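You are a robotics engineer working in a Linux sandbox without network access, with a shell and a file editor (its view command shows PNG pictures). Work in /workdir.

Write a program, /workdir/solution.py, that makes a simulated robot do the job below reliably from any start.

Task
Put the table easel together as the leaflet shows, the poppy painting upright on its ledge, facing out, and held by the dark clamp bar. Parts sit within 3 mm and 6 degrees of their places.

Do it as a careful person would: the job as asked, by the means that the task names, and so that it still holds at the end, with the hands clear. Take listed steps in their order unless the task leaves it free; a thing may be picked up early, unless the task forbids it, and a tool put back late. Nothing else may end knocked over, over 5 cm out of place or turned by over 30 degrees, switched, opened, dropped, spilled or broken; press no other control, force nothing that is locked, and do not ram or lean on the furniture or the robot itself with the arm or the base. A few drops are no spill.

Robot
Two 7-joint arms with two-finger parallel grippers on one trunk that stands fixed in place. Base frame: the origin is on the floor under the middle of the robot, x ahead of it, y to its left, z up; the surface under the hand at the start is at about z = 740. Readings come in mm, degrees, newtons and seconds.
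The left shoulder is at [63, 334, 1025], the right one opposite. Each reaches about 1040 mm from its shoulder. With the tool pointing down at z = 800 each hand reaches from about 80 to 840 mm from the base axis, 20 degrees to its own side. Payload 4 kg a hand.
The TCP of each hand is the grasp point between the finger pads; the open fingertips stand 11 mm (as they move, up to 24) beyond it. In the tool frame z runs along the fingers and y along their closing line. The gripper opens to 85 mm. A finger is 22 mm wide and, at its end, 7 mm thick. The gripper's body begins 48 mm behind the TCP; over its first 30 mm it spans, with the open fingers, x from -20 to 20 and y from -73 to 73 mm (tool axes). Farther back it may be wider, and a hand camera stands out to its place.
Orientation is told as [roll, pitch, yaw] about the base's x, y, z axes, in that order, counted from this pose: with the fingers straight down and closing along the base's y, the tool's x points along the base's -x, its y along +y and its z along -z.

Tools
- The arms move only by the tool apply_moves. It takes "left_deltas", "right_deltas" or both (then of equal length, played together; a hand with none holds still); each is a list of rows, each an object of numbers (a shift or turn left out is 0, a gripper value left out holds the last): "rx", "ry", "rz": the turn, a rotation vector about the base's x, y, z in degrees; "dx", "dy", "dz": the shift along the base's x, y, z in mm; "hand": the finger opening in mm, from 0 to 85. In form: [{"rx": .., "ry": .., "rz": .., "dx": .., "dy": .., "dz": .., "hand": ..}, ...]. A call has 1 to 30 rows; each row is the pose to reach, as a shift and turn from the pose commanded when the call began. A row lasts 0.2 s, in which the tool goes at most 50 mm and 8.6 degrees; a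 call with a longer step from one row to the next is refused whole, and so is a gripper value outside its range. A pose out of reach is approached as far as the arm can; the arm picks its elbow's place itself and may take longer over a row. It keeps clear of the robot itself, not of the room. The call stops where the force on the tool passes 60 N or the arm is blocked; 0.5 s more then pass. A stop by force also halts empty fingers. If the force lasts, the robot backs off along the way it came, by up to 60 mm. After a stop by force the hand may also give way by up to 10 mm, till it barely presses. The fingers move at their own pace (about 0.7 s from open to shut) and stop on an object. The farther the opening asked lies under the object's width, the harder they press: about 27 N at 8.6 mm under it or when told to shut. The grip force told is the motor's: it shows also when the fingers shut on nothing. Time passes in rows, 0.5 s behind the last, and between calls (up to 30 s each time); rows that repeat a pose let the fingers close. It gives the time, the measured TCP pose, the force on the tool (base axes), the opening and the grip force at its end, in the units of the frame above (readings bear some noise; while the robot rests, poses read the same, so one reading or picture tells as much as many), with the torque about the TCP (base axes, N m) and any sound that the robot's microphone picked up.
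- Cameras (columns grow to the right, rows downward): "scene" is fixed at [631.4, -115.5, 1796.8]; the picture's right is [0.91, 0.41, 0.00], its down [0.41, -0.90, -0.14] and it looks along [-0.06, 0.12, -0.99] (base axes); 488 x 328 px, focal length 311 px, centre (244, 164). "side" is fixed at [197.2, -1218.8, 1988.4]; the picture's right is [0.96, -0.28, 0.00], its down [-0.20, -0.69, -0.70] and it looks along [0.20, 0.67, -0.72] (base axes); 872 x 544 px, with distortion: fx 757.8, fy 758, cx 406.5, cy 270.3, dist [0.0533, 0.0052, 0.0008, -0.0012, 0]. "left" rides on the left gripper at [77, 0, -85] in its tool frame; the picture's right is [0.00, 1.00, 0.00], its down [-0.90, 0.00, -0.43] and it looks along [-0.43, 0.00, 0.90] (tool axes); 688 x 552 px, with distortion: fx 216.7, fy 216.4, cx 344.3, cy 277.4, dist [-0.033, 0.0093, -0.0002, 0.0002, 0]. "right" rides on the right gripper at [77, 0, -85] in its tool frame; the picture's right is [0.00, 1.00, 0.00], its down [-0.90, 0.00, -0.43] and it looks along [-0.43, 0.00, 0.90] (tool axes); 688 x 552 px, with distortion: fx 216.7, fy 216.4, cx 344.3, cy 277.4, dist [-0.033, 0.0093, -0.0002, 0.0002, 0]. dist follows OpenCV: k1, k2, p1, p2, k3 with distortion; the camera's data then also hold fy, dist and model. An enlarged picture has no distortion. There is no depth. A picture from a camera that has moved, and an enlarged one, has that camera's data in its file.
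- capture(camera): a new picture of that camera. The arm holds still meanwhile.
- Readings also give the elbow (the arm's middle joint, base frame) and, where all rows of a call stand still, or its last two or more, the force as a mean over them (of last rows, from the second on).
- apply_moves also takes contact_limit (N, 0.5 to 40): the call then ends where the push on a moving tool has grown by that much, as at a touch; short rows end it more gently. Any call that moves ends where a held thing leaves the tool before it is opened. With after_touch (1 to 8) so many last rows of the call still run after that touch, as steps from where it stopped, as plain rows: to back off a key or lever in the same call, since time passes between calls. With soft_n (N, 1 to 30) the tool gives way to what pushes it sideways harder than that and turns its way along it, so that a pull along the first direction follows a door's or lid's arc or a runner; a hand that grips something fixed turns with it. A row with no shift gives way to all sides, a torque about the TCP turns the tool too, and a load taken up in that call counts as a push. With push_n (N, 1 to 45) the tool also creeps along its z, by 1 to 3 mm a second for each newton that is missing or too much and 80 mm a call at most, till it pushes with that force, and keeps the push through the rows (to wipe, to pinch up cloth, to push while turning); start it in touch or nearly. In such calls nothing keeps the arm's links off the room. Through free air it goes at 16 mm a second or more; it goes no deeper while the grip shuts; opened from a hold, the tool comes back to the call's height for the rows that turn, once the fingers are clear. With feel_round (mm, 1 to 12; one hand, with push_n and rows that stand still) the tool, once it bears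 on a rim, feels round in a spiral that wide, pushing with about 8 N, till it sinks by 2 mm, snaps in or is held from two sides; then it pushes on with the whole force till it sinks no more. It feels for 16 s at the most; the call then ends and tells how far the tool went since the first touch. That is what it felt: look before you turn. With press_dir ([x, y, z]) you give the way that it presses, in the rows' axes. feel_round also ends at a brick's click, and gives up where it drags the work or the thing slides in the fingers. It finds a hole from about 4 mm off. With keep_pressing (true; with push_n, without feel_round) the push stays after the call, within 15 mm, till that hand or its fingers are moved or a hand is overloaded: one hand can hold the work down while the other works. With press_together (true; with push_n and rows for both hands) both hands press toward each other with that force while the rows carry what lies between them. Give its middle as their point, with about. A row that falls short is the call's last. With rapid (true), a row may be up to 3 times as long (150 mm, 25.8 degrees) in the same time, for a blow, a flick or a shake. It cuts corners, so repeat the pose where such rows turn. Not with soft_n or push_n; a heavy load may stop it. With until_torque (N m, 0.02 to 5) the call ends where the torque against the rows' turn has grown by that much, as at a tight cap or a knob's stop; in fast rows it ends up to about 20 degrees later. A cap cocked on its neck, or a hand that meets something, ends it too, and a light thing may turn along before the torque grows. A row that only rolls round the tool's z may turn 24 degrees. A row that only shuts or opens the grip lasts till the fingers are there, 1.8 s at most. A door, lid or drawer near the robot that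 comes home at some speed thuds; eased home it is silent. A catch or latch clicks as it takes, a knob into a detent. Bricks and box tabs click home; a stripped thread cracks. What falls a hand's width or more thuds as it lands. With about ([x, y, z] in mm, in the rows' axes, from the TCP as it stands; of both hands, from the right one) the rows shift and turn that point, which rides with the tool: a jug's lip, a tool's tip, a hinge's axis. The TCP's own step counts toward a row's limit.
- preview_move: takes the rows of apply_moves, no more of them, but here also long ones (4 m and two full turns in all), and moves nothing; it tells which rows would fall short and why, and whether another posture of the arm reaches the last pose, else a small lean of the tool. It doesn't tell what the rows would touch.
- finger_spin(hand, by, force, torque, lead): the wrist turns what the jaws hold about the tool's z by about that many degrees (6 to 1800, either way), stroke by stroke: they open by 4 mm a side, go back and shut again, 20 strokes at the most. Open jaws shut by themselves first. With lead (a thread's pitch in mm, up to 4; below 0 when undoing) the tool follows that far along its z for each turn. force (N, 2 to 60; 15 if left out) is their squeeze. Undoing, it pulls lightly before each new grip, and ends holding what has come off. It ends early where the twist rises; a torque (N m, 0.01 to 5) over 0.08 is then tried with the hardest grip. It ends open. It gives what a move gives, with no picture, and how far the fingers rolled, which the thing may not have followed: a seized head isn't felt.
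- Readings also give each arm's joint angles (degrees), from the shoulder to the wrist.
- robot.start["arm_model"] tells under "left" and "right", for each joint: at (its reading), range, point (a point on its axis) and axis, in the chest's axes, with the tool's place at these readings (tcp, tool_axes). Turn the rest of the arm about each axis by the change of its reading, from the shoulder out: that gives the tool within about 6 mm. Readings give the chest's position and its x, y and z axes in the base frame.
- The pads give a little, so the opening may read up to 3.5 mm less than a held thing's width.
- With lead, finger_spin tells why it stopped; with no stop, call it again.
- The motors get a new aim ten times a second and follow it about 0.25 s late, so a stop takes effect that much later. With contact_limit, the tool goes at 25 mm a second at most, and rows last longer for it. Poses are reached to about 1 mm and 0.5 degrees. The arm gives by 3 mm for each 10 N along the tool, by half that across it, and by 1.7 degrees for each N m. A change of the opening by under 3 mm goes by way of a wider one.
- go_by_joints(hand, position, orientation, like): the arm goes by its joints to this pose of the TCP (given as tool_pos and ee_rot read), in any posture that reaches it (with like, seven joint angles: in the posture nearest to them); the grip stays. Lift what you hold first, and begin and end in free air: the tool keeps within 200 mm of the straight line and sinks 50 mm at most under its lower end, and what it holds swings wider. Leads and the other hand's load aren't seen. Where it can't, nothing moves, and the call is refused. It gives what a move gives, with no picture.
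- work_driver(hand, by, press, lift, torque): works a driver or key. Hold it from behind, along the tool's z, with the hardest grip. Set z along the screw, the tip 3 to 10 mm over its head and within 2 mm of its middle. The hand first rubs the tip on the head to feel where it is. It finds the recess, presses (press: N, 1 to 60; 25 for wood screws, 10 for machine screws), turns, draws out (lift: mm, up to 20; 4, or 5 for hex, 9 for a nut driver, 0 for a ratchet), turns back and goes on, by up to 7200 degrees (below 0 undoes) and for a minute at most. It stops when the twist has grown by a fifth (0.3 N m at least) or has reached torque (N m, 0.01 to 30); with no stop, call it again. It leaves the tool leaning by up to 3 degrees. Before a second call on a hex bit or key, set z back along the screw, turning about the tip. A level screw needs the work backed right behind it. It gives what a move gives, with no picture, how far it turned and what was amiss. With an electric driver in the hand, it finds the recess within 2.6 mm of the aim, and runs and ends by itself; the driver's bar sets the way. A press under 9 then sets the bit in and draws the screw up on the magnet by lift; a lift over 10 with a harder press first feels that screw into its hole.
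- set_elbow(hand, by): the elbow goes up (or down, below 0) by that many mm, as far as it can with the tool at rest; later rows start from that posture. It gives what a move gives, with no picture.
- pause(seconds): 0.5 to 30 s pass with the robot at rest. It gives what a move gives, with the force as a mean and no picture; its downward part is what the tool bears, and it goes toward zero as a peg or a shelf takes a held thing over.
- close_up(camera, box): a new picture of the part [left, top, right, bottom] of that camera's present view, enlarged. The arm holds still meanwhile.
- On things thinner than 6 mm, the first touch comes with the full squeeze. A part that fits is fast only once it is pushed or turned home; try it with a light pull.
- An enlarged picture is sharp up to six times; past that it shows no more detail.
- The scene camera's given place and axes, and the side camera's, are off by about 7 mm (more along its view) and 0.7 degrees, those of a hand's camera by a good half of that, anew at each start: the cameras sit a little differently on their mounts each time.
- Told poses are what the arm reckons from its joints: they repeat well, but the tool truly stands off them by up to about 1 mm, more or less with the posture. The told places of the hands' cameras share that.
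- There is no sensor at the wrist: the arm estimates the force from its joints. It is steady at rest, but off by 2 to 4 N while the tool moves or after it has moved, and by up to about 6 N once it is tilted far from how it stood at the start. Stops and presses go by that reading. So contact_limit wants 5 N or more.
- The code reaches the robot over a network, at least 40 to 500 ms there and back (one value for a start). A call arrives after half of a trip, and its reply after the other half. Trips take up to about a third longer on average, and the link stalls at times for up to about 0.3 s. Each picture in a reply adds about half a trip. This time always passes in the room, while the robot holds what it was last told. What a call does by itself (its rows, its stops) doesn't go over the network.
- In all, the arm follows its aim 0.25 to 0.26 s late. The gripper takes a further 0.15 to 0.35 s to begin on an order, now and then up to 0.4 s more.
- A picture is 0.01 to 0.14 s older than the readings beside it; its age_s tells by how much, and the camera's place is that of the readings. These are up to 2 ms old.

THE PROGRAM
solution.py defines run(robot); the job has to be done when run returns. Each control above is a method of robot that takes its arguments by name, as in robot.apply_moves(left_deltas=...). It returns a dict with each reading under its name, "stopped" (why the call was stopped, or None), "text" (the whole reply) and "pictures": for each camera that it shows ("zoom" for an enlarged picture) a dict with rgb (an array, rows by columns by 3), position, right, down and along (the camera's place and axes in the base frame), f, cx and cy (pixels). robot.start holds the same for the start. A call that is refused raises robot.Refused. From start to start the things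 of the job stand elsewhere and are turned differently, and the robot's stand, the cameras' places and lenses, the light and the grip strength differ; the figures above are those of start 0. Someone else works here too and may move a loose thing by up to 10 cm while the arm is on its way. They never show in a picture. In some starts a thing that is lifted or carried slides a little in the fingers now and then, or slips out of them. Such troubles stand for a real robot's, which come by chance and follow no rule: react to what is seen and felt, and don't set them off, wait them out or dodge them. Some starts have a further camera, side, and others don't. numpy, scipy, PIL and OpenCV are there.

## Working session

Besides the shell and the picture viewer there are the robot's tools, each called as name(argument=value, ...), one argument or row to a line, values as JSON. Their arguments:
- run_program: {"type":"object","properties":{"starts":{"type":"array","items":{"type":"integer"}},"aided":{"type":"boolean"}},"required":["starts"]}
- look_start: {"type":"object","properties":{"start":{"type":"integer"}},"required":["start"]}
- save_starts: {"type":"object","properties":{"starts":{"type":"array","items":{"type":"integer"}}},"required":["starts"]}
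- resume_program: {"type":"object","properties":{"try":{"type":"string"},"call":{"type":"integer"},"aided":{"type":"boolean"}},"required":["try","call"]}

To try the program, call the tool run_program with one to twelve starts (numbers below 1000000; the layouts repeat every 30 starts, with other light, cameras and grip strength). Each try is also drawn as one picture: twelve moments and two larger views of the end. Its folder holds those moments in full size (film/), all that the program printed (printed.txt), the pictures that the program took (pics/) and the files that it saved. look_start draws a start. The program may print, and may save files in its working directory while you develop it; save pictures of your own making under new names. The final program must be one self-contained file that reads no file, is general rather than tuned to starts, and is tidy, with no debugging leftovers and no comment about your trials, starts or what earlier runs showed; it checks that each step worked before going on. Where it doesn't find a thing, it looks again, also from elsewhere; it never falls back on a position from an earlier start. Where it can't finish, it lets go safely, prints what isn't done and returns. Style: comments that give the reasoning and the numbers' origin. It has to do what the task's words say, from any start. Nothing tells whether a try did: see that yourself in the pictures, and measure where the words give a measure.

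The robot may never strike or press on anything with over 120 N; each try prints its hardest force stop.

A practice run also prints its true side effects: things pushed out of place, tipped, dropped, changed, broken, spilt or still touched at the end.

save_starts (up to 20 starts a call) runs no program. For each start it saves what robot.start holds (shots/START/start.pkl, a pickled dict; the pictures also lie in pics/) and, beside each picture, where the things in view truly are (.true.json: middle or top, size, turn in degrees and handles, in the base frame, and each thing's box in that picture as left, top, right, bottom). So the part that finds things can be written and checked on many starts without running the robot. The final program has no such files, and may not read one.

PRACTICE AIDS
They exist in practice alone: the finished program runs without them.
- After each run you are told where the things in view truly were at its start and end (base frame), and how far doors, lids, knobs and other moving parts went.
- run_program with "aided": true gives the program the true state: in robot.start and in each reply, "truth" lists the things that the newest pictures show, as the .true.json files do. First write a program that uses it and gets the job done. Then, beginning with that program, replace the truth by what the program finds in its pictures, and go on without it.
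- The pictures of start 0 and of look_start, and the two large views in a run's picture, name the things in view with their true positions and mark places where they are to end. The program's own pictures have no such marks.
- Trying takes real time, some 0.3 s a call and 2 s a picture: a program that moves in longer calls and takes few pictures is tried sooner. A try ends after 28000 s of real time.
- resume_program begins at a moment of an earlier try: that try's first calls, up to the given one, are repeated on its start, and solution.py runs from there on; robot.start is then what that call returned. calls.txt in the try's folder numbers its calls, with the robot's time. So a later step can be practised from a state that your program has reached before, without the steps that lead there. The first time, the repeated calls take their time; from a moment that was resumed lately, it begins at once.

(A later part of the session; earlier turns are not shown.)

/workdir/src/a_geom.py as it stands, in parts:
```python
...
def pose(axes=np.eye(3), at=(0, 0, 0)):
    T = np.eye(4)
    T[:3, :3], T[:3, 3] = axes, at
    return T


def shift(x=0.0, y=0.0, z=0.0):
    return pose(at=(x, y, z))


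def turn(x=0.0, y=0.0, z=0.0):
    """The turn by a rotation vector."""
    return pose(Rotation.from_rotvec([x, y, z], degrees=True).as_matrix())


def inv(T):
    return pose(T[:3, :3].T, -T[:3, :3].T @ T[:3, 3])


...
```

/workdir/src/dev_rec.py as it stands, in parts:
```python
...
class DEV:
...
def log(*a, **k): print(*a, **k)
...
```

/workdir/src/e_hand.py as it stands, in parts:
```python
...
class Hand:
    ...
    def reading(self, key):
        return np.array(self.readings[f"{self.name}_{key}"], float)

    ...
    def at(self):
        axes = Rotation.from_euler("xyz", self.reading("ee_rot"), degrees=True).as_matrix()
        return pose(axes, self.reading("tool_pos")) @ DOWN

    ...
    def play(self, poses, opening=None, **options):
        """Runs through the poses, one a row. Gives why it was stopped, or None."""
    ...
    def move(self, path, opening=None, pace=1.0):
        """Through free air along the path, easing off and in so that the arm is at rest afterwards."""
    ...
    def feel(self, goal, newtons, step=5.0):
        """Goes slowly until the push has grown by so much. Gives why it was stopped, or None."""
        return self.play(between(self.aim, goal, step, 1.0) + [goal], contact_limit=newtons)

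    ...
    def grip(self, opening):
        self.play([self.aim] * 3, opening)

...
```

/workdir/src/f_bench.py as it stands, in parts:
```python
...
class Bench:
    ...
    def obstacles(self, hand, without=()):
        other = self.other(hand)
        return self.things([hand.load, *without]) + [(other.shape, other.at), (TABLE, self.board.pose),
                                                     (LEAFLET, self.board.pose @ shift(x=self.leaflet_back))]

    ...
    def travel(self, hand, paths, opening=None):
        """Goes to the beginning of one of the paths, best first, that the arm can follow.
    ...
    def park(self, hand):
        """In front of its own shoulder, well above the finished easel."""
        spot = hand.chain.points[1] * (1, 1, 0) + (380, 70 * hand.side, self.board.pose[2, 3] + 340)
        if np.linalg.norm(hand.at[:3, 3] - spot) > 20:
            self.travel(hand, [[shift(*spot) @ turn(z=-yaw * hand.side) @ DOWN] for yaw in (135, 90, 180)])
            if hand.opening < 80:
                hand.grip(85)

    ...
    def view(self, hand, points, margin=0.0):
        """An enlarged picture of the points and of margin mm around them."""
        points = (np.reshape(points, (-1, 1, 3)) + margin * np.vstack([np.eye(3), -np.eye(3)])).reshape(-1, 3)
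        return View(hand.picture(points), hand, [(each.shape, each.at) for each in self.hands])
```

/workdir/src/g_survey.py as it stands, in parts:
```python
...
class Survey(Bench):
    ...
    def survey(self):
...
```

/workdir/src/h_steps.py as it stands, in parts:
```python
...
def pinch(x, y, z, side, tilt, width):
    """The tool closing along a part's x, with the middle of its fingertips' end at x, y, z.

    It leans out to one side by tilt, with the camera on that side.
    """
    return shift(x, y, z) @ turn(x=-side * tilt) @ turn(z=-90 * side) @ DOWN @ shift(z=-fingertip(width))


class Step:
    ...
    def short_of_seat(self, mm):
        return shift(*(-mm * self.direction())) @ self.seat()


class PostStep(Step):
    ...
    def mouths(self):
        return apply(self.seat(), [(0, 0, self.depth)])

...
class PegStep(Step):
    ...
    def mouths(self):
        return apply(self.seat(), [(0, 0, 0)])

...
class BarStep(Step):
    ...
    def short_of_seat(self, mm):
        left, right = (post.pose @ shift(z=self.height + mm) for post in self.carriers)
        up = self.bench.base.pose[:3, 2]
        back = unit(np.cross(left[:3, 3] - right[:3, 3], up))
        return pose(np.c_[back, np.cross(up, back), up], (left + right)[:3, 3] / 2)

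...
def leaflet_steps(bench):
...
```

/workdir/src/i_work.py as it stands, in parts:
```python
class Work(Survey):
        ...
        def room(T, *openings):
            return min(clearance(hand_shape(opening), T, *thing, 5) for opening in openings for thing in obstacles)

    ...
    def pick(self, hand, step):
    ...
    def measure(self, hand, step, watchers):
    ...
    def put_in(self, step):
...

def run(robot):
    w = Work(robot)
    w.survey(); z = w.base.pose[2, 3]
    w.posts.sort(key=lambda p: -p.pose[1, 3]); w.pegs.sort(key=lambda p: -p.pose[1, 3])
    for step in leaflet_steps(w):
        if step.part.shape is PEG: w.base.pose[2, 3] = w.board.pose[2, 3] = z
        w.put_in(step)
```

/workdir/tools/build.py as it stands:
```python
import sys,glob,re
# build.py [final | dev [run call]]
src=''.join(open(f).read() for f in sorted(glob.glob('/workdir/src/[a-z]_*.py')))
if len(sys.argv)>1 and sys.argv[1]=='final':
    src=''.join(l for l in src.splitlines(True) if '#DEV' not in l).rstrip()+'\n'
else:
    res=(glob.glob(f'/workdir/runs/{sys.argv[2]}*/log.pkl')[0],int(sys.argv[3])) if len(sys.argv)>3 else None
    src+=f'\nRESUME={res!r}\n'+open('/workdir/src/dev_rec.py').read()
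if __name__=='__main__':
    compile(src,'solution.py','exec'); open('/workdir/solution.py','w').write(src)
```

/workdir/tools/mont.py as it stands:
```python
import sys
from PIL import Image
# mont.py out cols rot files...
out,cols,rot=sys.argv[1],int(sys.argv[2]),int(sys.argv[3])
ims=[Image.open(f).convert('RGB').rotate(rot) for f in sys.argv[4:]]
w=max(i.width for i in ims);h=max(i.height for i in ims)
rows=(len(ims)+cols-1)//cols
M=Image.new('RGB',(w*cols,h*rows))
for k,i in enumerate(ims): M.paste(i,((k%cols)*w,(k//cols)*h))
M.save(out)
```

View /workdir/v/a.png

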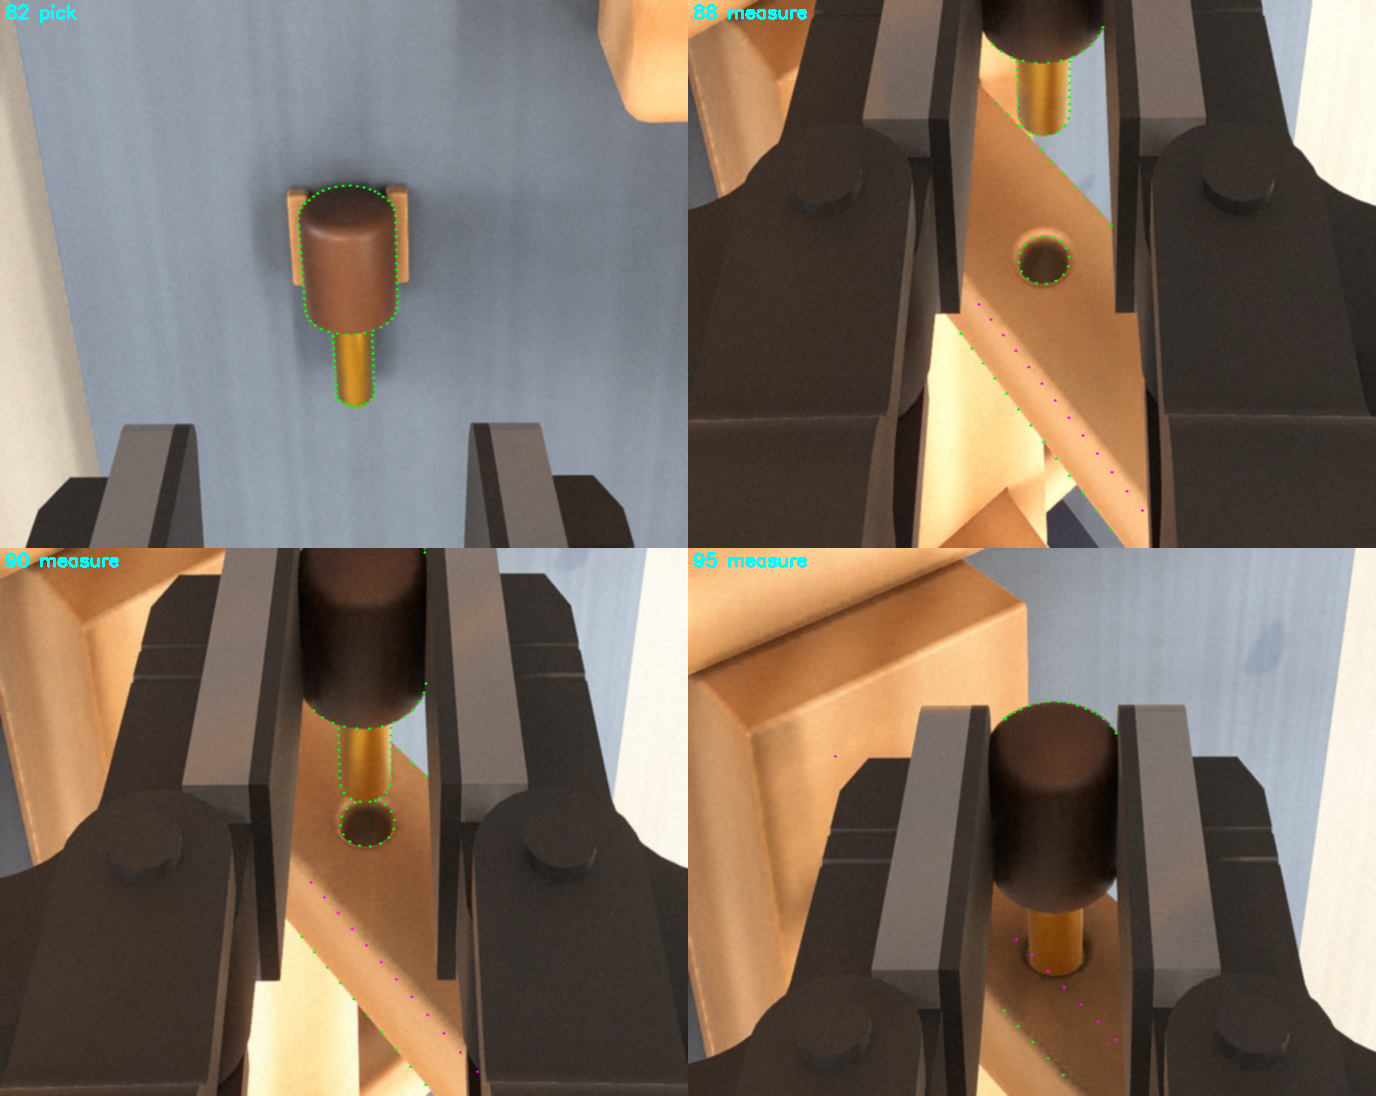

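```bash
cd /workdir && ls v; ls runs/003_start0/pics runs/004_start0/pics | head -80; cat shots/0/pics/000_scene.true.json | head -c 3500
```

```text
a.png
b.png
c.png
r_025_pick.png
r_035_measure.png
r_039_measure.png
r_046_measure.png
r_050_verify.png
r_054_pick.png
r_064_measure.png
r_068_measure.png
r_074_measure.png
r_078_verify.png
r_082_pick.png
r_088_measure.png
r_090_measure.png
r_095_measure.png
r_097_measure.png
r_103_verify.png
r_107_pick.png
r_113_measure.png
r_115_measure.png
runs/003_start0/pics:
000_left.json
000_left.png
000_right.json
000_right.png
000_scene.json
000_scene.png
000_side.json
000_side.png
001_zoom.json
001_zoom.png
002_zoom.json
002_zoom.png
004_right.json
004_right.png
007_right.json
007_right.png
008_zoom.json
008_zoom.png

runs/004_start0/pics:
000_left.json
000_left.png
000_right.json
000_right.png
000_scene.json
000_scene.png
000_side.json
000_side.png
002_right.json
002_right.png
003_zoom.json
003_zoom.png
004_zoom.json
004_zoom.png
005_zoom.json
005_zoom.png
006_zoom.json
006_zoom.png
007_zoom.json
007_zoom.png
008_zoom.json
008_zoom.png
010_zoom.json
010_zoom.png
{"time_s": 0.0, "things": [{"name": "easel post", "centre": [470.0, 219.0, 763.0], "size": [14.0, 20.0, 258.0], "yaw": 89.0, "tilt": 90, "foot_top_z": [756.0, 770.0], "box": [223, 71, 257, 138]}, {"name": "easel peg", "centre": [465.0, 16.0, 755.0], "size": [14.0, 14.0, 36.0], "yaw": -164.0, "tilt": 90, "foot_top_z": [748.0, 762.0], "box": [212, 150, 219, 160]}, {"name": "easel post", "centre": [470.0, -289.0, 763.0], "size": [14.0, 20.0, 258.0], "yaw": 91.0, "tilt": 90, "foot_top_z": [756.0, 770.0], "box": [157, 233, 182, 278]}, {"name": "easel peg", "centre": [465.0, -86.0, 755.0], "size": [14.0, 14.0, 36.0], "yaw": -164.0, "tilt": 90, "foot_top_z": [748.0, 762.0]}, {"name":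 "easel ledge", "centre": [542.0, 220.0, 770.0], "size": [210.0, 63.0, 28.0], "yaw": -90.0, "tilt": 0, "foot_top_z": [756.0, 784.0], "box": [239, 80, 281, 142]}, {"name": "poppy painting", "centre": [615.0, -275.0, 808.0], "size": [180.0, 10.0, 120.0], "yaw": -90.0, "tilt": 0, "foot_top_z": [748.0, 868.0], "box": [200, 228, 231, 290]}, {"name": "dark clamp bar", "centre": [674.0, 299.0, 762.0], "size": [170.0, 44.0, 29.0], "yaw": 18.0, "tilt": 10, "foot_top_z": [740.0, 785.0], "box": [279, 96, 330, 117]}, {"name": "easel top rail", "centre": [530.0, -285.0, 763.0], "size": [160.0, 24.0, 14.0], "yaw": -90.0, "tilt": 0, "foot_top_z": [756.0, 770.0], "box": [178, 222, 207, 272]}, {"name": "easel base", "centre": [575.0, -35.0, 767.0], "size": [224.0, 150.0, 38.0], "yaw": -90.0, "tilt": 0, "foot_top_z": [748.0, 786.0], "box": [211, 143, 272, 223]}, {"name": "table easel drawing board", "centre": [570.0, -35.0, 751.0], "size": [800.0, 300.0, 22.0], "yaw": -90.0, "tilt": 0, "foot_top_z": [740.0, 762.0], "box": [143, 64, 323, 315]}, {"name": "table easel leaflet", "centre": [890.0, -113.0, 873.0], "size": [420.0, 193.0, 265.0], "yaw": -78.0, "tilt": 0, "foot_top_z": [740.0, 1005.0], "box": [273, 176, 374, 328]}]}
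```

View /workdir/start0/pics/000_side.png

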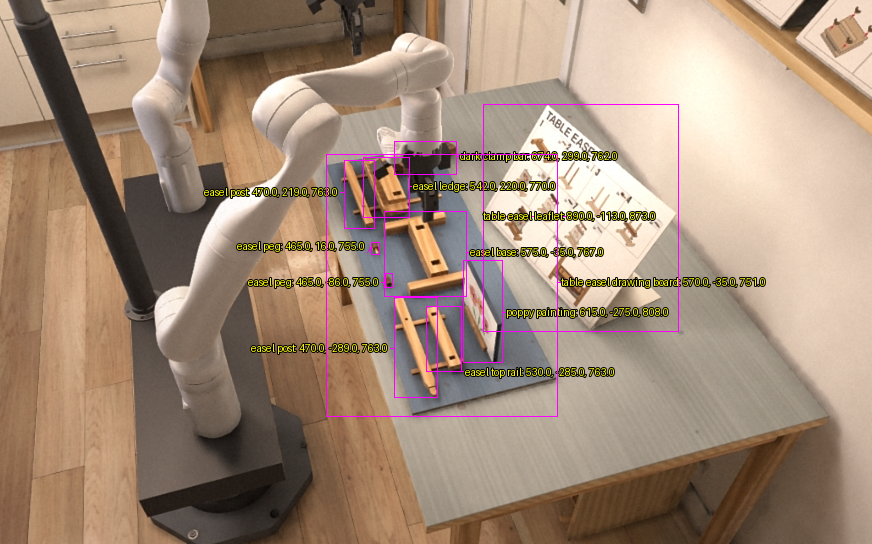

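```bash
cd /workdir && python3 tools/mont.py v/b.png 3 0 runs/004_start0/pics/00[3-8]_zoom.png
```

```text
(no output)
```

View /workdir/v/b.png

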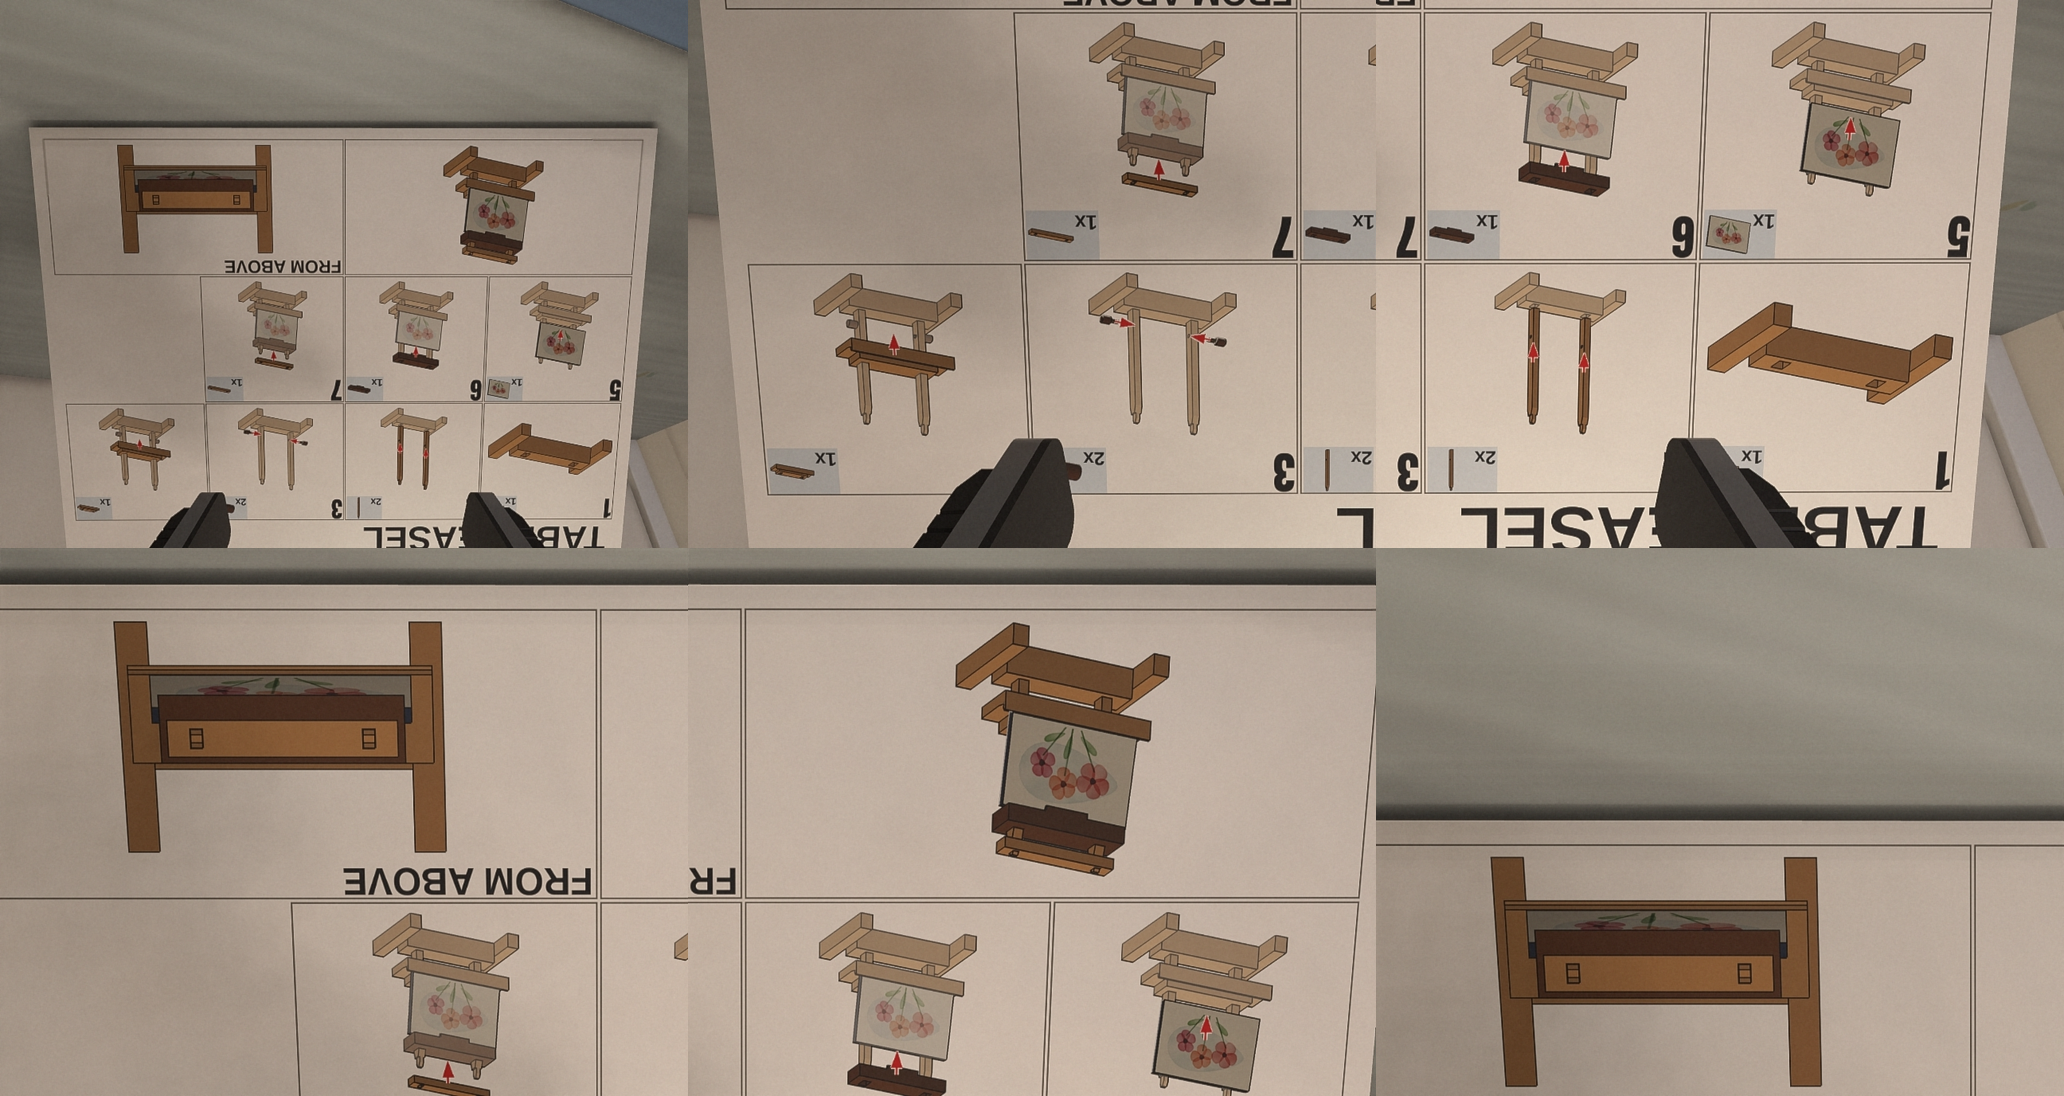

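```bash
cd /workdir && cp src/i_work.py /tmp/i_work_old.py && python3 - <<'E'
s=open('src/i_work.py').read()
i=s.index('def run(robot):')
s=s[:i]+'''def tr(*names):
    return [(t['name'][6:], t['centre'], t['yaw'], t['tilt']) for t in DEV.rec.truth if t['name'].endswith(names)]

def run(robot):
    w = Work(robot)
    w.survey(); z = w.base.pose[2, 3]
    w.posts.sort(key=lambda p: -p.pose[1, 3]); w.pegs.sort(key=lambda p: -p.pose[1, 3])
    steps = leaflet_steps(w)
    w.put_in(steps[0]); w.put_in(steps[1])
    w.base.pose[2, 3] = w.board.pose[2, 3] = z
    step = steps[2]
    other, hand = w.hands
    w.park(other)
    pickle.dump(dict(poses=[p.pose for p in [w.board, w.base, w.ledge, *w.posts, w.painting, w.clamp, w.rail, *w.pegs]], mounts=[h.mount for h in w.hands], aims=[h.aim for h in w.hands]), open('state80.pkl', 'wb'))
    w.pick(hand, step)
    tool = lambda mm: step.short_of_seat(mm) @ inv(hand.hold)
    w.travel(hand, [[tool(step.depth + 25), tool(0)]])
    G = w.base.pose @ shift(0, -101, 8) @ turn(z=90) @ pinch(0, 45, 0, 1, 0, 22)
    log('room', w.room(other, G, w.obstacles(other, [w.base])))
    log(w.travel(other, [[G @ shift(z=-60), G]], 50))
    other.feel(G, 10)
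    other.grip(0)
    w.measure(hand, step, [hand])
    hand.move([tool(step.depth + 6)], pace=0.2)
    w.measure(hand, step, [hand])
    for mm in np.arange(19, -8, -1.5):
        stop = hand.play([tool(mm)] * 3)
        w.view(hand, step.mouths(), 35)
        log('STEP', mm, hand.at[:3, 3], hand.reading('contact_force'), other.at[:3, 3], other.reading('contact_force'), tr('peg', 'post', 'base'))
        if stop or hand.reading('contact_force')[1] > 25: break
    for mm in np.arange(mm, 10, 1.5):
        stop = hand.play([tool(mm)] * 3)
        log('BACK', mm, hand.at[:3, 3], hand.reading('contact_force'), other.at[:3, 3], other.reading('contact_force'))
    w.view(hand, step.mouths(), 35)
    log(tr('peg', 'post', 'base'))
    robot.capture(camera='right')
'''
open('src/i_work.py','w').write(s)
E
python3 tools/build.py dev 017 80
```

```text
(no output)
```

resume_program(
  try="017_start0",
  call=80,
  aided=true,
)

```text
start 0: the program ran to its end; ended at 314 s after 63 calls; force stops 0; side effects: easel base is still touched; easel peg left is still touched; picture: runs/020_start0/film.png
truly, at the start (base frame, mm): easel post middle [470.0, 219.0, 763.0], turned 89.0 degrees; easel peg middle [465.0, 16.0, 755.0], turned -164.0 degrees; easel post middle [470.0, -289.0, 763.0], turned 91.0 degrees; easel peg middle [465.0, -86.0, 755.0], turned -164.0 degrees; easel ledge middle [542.0, 220.0, 770.0], turned -90.0 degrees; poppy painting middle [615.0, -275.0, 808.0], turned -90.0 degrees; dark clamp bar middle [674.0, 299.0, 762.0], turned 18.0 degrees; easel top rail middle [530.0, -285.0, 763.0], turned -90.0 degrees; easel base middle [575.0, -35.0, 767.0], turned -90.0 degrees; table easel drawing board middle [570.0, -35.0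, 751.0], turned -90.0 degrees; table easel leaflet middle [890.0, -113.0, 873.0], turned -78.0 degrees
truly, at the end (base frame, mm): easel post middle [574.0, 26.0, 883.0], turned 90.0 degrees; easel peg middle [574.0, 42.0, 816.0], turned -177.0 degrees; easel post middle [575.0, -95.0, 881.0], turned 89.0 degrees; easel peg middle [465.0, -86.0, 755.0], turned -164.0 degrees; easel ledge middle [542.0, 220.0, 770.0], turned -90.0 degrees; poppy painting middle [615.0, -275.0, 808.0], turned -90.0 degrees; dark clamp bar middle [674.0, 299.0, 762.0], turned 18.0 degrees; easel top rail middle [530.0, -285.0, 763.0], turned -90.0 degrees; easel base middle [575.0, -35.0, 767.0], turned -90.0 degrees; table easel drawing board middle [570.0, -35.0, 751.0], turned -90.0 degrees; table easel leaflet middle [890.0, -113.0, 873.0], turned -78.0 degrees
  779.9] [ 1.1 -2.9 -0.2]
BACK 4.0 [559.4  49.1 835.3] [-2.   0.8 -0.7] [ 529.9 -136.4  779.9] [ 2.8 -2.4  0.6]
BACK 5.5 [559.7  50.6 835.1] [-1.9  0.  -0.7] [ 529.9 -136.5  779.9] [ 2.7 -1.1 -0.3]
BACK 7.0 [559.8  53.1 834.8] [-0.9 -0.6 -1.2] [ 529.9 -136.5  779.9] [ 1.4 -0.3 -0.4]
BACK 8.5 [559.3  54.  834.7] [-0.6 -0.9 -1.3] [ 529.9 -136.5  779.9] [ 0.9 -1.4  2.1]
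[('post', [574.0, 26.0, 883.0], 90.0, 1), ('peg', [574.0, 42.0, 816.0], -177.0, 88), ('post', [575.0, -95.0, 881.0], 89.0, 0), ('peg', [465.0, -86.0, 755.0], -164.0, 90), ('base', [575.0, -35.0, 767.0], -90.0, 0)]
cpu 58 real 173
```

```bash
cd /workdir && sed -n '/#80 /,$p' runs/020*/dev.txt | grep -v '^   #1' | cut -c1-260
```

```text
   #80 t=201.4 r apply [440.7, -405.3, 1088.2] [-0.2, 0.0, 134.8] F [2.1, -2.5, 0.8] o 85.0 0.1 J [-24, 11, -16, 86, 3, 82, -37] 
grasp left peg 3 28 1.6835374728210049 1.2632355257070778 0
   #81 t=233.9 l apply [465.2, 37.6, 837.5] [-0.2, -6.1, -91.8] F [-0.7, -0.6, 0.5] o 27.7 0.1 J [35, 37, 4, 96, -11, 44, -111] 
peg [465.07  15.33 755.38] [-0.32 -0.03 -0.05] (1.0, 94) err [ 0.07 -0.67  0.38]
   #83 t=235.9 l apply [465.4, 34.0, 812.2] [-0.1, -6.5, -90.5] F [-0.1, 0.9, 0.6] o 27.7 0.1 J [35, 39, 4, 97, -12, 40, -112] 
   #84 t=238.5 l apply [465.7, 29.5, 777.0] [-0.1, -6.5, -90.5] F [1.4, -0.9, 0.7] o 27.7 0.1 J [35, 43, 3, 98, -13, 35, -111] {'contact_limit': 8}
   #85 t=240.2 l apply [465.7, 29.6, 777.2] [0.0, -6.5, -90.5] F [1.4, -0.9, 0.8] o 14.0 26.6 J [35, 43, 3, 98, -13, 35, -111] 
   #86 t=242.6 l apply [465.5, 29.7, 817.6] [0.0, -6.6, -90.5] F [1.1, -0.2, 0.8] o 14.0 27.2 J [35, 39, 3, 96, -11, 41, -113] 
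   #87 t=249.3 l apply [561.2, 90.5, 832.2] [39.8, -4.4, -94.1] F [-0.7, 0.1, 2.0] o 14.0 27.2 J [60, 41, 38, 122, 22, -15, -149] 
room 6.87254449088751
   #88 t=256.5 r apply [530.0, -136.4, 962.0] [0.0, -0.2, 0.0] F [0.5, -1.9, 0.0] o 50.3 0.0 J [-9, 45, -63, 79, 40, 79, 126] 
   #89 t=258.7 r apply [529.9, -136.3, 840.1] [0.0, -0.1, -0.1] F [2.4, -2.3, 1.4] o 50.3 0.0 J [-8, 53, -57, 89, 48, 64, 119] 
0
   #90 t=262.2 r apply [530.0, -136.6, 780.0] [0.0, -0.1, -0.1] F [2.8, -1.0, -0.4] o 50.3 0.0 J [-6, 58, -53, 91, 53, 58, 116] {'contact_limit': 10}
   #91 t=264.0 r apply [530.0, -136.2, 780.2] [0.0, -0.2, 0.0] F [1.3, 0.2, 0.1] o 21.8 27.2 J [-6, 58, -53, 91, 53, 58, 116] 
  moved peg [-0.32  1.26 -0.48  0.34  0.17  0.11] peg [574.81  76.84 815.15] [  0.48 -39.58  -0.33] (1.0, 35) err [-0.19 -1.16  1.15]
  moved post [-0.56 -0.7   0.08  0.54 -0.25  0.92] post [573.55  23.96 882.59] [ 0.48 -0.35  0.81] (1.0, 40) err [-1.45 -1.04  1.59]
  rel [ 0.95 45.31 -0.51  0.07  0.77 -0.95]
   #93 t=266.6 l apply [560.6, 68.4, 832.9] [40.3, -4.2, -93.7] F [-1.4, 0.0, 0.7] o 14.0 26.9 J [64, 42, 38, 120, 19, -12, -149] 
  moved peg [ 0.78 -1.8  -1.2  -0.44  0.03 -0.14] peg [575.21  53.19 814.41] [  0.33 -39.97   0.04] (0.97, 36) err [ 0.21 -2.81  0.41]
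  moved post [-0.08 -0.33  0.27  0.09  0.18  0.22] post [573.89  23.42 882.86] [ 0.58 -0.16  1.03] (1.0, 29) err [-1.11 -1.58  1.86]
  rel [ 1.26 22.09 -1.53 -0.29  0.2  -0.88]
   #95 t=268.4 l apply [559.8, 64.7, 834.9] [40.1, -3.8, -93.2] F [-1.5, -0.6, 0.8] o 14.0 26.9 J [65, 42, 38, 119, 18, -10, -150] 
STEP 19.0 [559.8  64.7 834.9] [-1.5 -0.6  0.8] [ 530.  -136.4  780.2] [ 3.3 -0.9  1.4] [('post', [575.0, 25.0, 881.0], 90.0, 0), ('peg', [574.0, 53.0, 816.0], -177.0, 88), ('post', [575.0, -95.0, 881.0], 89.0, 0), ('peg', [465.0, -86.0, 755.0], -164.0, 90), ('
   #97 t=270.1 l apply [559.3, 63.5, 834.8] [40.1, -3.8, -93.2] F [-1.4, -0.2, 1.2] o 14.0 26.6 J [65, 42, 38, 119, 18, -10, -150] 
STEP 17.5 [559.3  63.5 834.8] [-1.4 -0.2  1.2] [ 530.  -136.4  780.2] [ 2.8 -0.6  0.6] [('post', [575.0, 25.0, 881.0], 90.0, 0), ('peg', [573.0, 51.0, 816.0], -177.0, 88), ('post', [575.0, -95.0, 881.0], 89.0, 0), ('peg', [465.0, -86.0, 755.0], -164.0, 90), ('
   #99 t=271.9 l apply [560.1, 62.2, 834.9] [40.1, -3.8, -93.1] F [-1.6, -0.2, 0.7] o 14.0 26.5 J [65, 42, 38, 119, 18, -10, -150] 
STEP 16.0 [560.1  62.2 834.9] [-1.6 -0.2  0.7] [ 530.  -136.4  780.2] [ 1.3 -0.5  0.8] [('post', [575.0, 25.0, 881.0], 90.0, 0), ('peg', [574.0, 50.0, 816.0], -177.0, 88), ('post', [575.0, -95.0, 881.0], 89.0, 0), ('peg', [465.0, -86.0, 755.0], -164.0, 90), ('
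STEP 14.5 [559.8  60.9 834.9] [-1.9  1.3  0.9] [ 529.9 -136.7  780.2] [ 3.2 -0.3  0.7] [('post', [575.0, 23.0, 881.0], 90.0, 1), ('peg', [574.0, 49.0, 817.0], -177.0, 88), ('post', [575.0, -96.0, 881.0], 89.0, 0), ('peg', [465.0, -86.0, 755.0], -164.0, 90), ('
STEP 13.0 [559.8  60.5 835. ] [-1.9  2.9  1.4] [ 529.9 -136.9  780.1] [ 1.4 -0.9 -1.4] [('post', [575.0, 22.0, 881.0], 90.0, 1), ('peg', [574.0, 48.0, 817.0], -177.0, 88), ('post', [575.0, -96.0, 881.0], 89.0, 0), ('peg', [465.0, -86.0, 755.0], -164.0, 90), ('
STEP 11.5 [559.9  60.  835.1] [-1.   4.4  1.4] [ 529.9 -137.3  780. ] [ 1.1 -3.8 -1. ] [('post', [575.0, 22.0, 881.0], 90.0, 1), ('peg', [574.0, 48.0, 817.0], -176.0, 88), ('post', [575.0, -96.0, 881.0], 89.0, 0), ('peg', [465.0, -86.0, 755.0], -164.0, 90), ('
STEP 10.0 [560.2  59.6 835. ] [-1.   5.8  1.2] [ 529.9 -137.5  780. ] [-0.1 -5.   1.6] [('post', [575.0, 21.0, 881.0], 90.0, 1), ('peg', [574.0, 48.0, 816.0], -176.0, 88), ('post', [575.0, -97.0, 881.0], 89.0, 0), ('peg', [465.0, -86.0, 755.0], -164.0, 90), ('
STEP 8.5 [560.2  59.  835. ] [-0.5  7.2  1.6] [ 529.9 -137.9  780.1] [ 1.  -4.3 -0.1] [('post', [575.0, 21.0, 881.0], 90.0, 1), ('peg', [575.0, 47.0, 816.0], -176.0, 88), ('post', [575.0, -97.0, 881.0], 89.0, 0), ('peg', [465.0, -86.0, 755.0], -164.0, 90), ('b
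STEP 7.0 [559.6  53.1 834.3] [-1.2  2.  -1.4] [ 529.6 -136.6  780.3] [ 1.1 -3.5 -3. ] [('post', [574.0, 23.0, 882.0], 90.0, 1), ('peg', [574.0, 41.0, 816.0], -177.0, 88), ('post', [575.0, -95.0, 881.0], 89.0, 0), ('peg', [465.0, -86.0, 755.0], -164.0, 90), ('b
STEP 5.5 [559.7  51.2 834.7] [-1.   0.7  0.8] [ 529.8 -136.6  780.3] [ 0.5 -1.5  0.9] [('post', [574.0, 23.0, 882.0], 90.0, 1), ('peg', [574.0, 39.0, 816.0], -177.0, 88), ('post', [575.0, -95.0, 881.0], 89.0, 0), ('peg', [465.0, -86.0, 755.0], -164.0, 90), ('b
STEP 4.0 [559.7  49.9 834.4] [0. 1. 0.] [ 529.8 -136.7  780.3] [-0.8 -4.7  1.8] [('post', [573.0, 23.0, 882.0], 90.0, 1), ('peg', [574.0, 38.0, 816.0], -177.0, 88), ('post', [575.0, -95.0, 881.0], 89.0, 0), ('peg', [465.0, -86.0, 755.0], -164.0, 90), ('base', 
STEP 2.5 [559.9  48.8 834.2] [-1.   0.1  0.2] [ 529.8 -136.7  780.3] [ 2.2 -2.5  0.2] [('post', [574.0, 23.0, 882.0], 90.0, 1), ('peg', [574.0, 37.0, 816.0], -177.0, 88), ('post', [575.0, -95.0, 881.0], 89.0, 0), ('peg', [465.0, -86.0, 755.0], -164.0, 90), ('b
STEP 1.0 [559.6  46.7 834.5] [-1.5  0.6 -2. ] [ 529.7 -137.   780.3] [ 3.  -2.1  1.4] [('post', [573.0, 23.0, 882.0], 90.0, 1), ('peg', [574.0, 35.0, 816.0], -176.0, 88), ('post', [575.0, -96.0, 881.0], 89.0, 0), ('peg', [465.0, -86.0, 755.0], -164.0, 90), ('b
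STEP -0.5 [559.5  44.8 834.6] [-0.6 -0.2 -0.6] [ 529.8 -136.8  780.3] [ 0.6 -4.9  1. ] [('post', [573.0, 23.0, 882.0], 90.0, 1), ('peg', [574.0, 33.0, 816.0], -177.0, 88), ('post', [575.0, -96.0, 881.0], 89.0, 0), ('peg', [465.0, -86.0, 755.0], -164.0, 90), ('
STEP -2.0 [560.1  43.9 834.3] [-1.6 -0.6 -0.2] [ 529.8 -136.8  780.3] [ 1.9 -4.5  1.1] [('post', [574.0, 23.0, 882.0], 90.0, 1), ('peg', [574.0, 32.0, 816.0], -177.0, 88), ('post', [575.0, -96.0, 881.0], 89.0, 0), ('peg', [465.0, -86.0, 755.0], -164.0, 90), ('
STEP -3.5 [559.5  42.7 834.7] [-0.7  2.2 -1.3] [ 529.6 -137.4  779.8] [ 1.7 -4.9 -0.1] [('post', [573.0, 22.0, 883.0], 90.0, 1), ('peg', [574.0, 31.0, 816.0], -176.0, 88), ('post', [575.0, -96.0, 881.0], 89.0, 0), ('peg', [465.0, -86.0, 755.0], -164.0, 90), ('
STEP -5.0 [560.1  41.9 834.7] [-0.8  3.4  0.2] [ 529.6 -137.7  779.8] [ 0.6 -4.   2.5] [('post', [574.0, 21.0, 882.0], 90.0, 1), ('peg', [574.0, 30.0, 816.0], -176.0, 88), ('post', [575.0, -97.0, 881.0], 89.0, 0), ('peg', [465.0, -86.0, 755.0], -164.0, 90), ('
STEP -6.5 [560.   41.5 834.5] [-1.   4.3  0.3] [ 529.8 -138.2  780.1] [ 0.9 -4.1 -0.4] [('post', [574.0, 21.0, 882.0], 90.0, 1), ('peg', [574.0, 30.0, 816.0], -176.0, 88), ('post', [575.0, -97.0, 881.0], 89.0, 0), ('peg', [465.0, -86.0, 755.0], -164.0, 90), ('
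BACK -6.5 [560.   41.4 834.5] [-0.9  4.2  0.3] [ 529.8 -138.2  780.1] [ 1.7 -4.3 -1. ]
BACK -5.0 [560.   41.4 834.9] [-0.7  3.4 -0.8] [ 529.8 -138.3  780.1] [ 3.7 -5.2 -0.6]
BACK -3.5 [560.3  41.9 834.5] [-1.4  2.4  0.3] [ 529.8 -137.9  780.1] [ 0.2 -6.  -0.4]
BACK -2.0 [559.7  43.3 834.7] [-0.9 -0.6  0.6] [ 529.9 -136.8  779.9] [ 0.6 -3.7  2.4]
BACK -0.5 [560.1  44.9 834.5] [-1.4  0.   0. ] [ 529.8 -136.6  780. ] [ 0.4 -2.4  1.3]
BACK 1.0 [559.5  46.6 834.6] [-0.8 -0.4  0.2] [ 529.9 -136.5  779.9] [ 2.4 -1.   2. ]
BACK 2.5 [559.9  48.3 834.2] [-1.8 -0.4 -0.2] [ 529.8 -136.4  779.9] [ 1.1 -2.9 -0.2]
BACK 4.0 [559.4  49.1 835.3] [-2.   0.8 -0.7] [ 529.9 -136.4  779.9] [ 2.8 -2.4  0.6]
BACK 5.5 [559.7  50.6 835.1] [-1.9  0.  -0.7] [ 529.9 -136.5  779.9] [ 2.7 -1.1 -0.3]
BACK 7.0 [559.8  53.1 834.8] [-0.9 -0.6 -1.2] [ 529.9 -136.5  779.9] [ 1.4 -0.3 -0.4]
BACK 8.5 [559.3  54.  834.7] [-0.6 -0.9 -1.3] [ 529.9 -136.5  779.9] [ 0.9 -1.4  2.1]
[('post', [574.0, 26.0, 883.0], 90.0, 1), ('peg', [574.0, 42.0, 816.0], -177.0, 88), ('post', [575.0, -95.0, 881.0], 89.0, 0), ('peg', [465.0, -86.0, 755.0], -164.0, 90), ('base', [575.0, -35.0, 767.0], -90.0, 0)]
cpu 58 real 173
```

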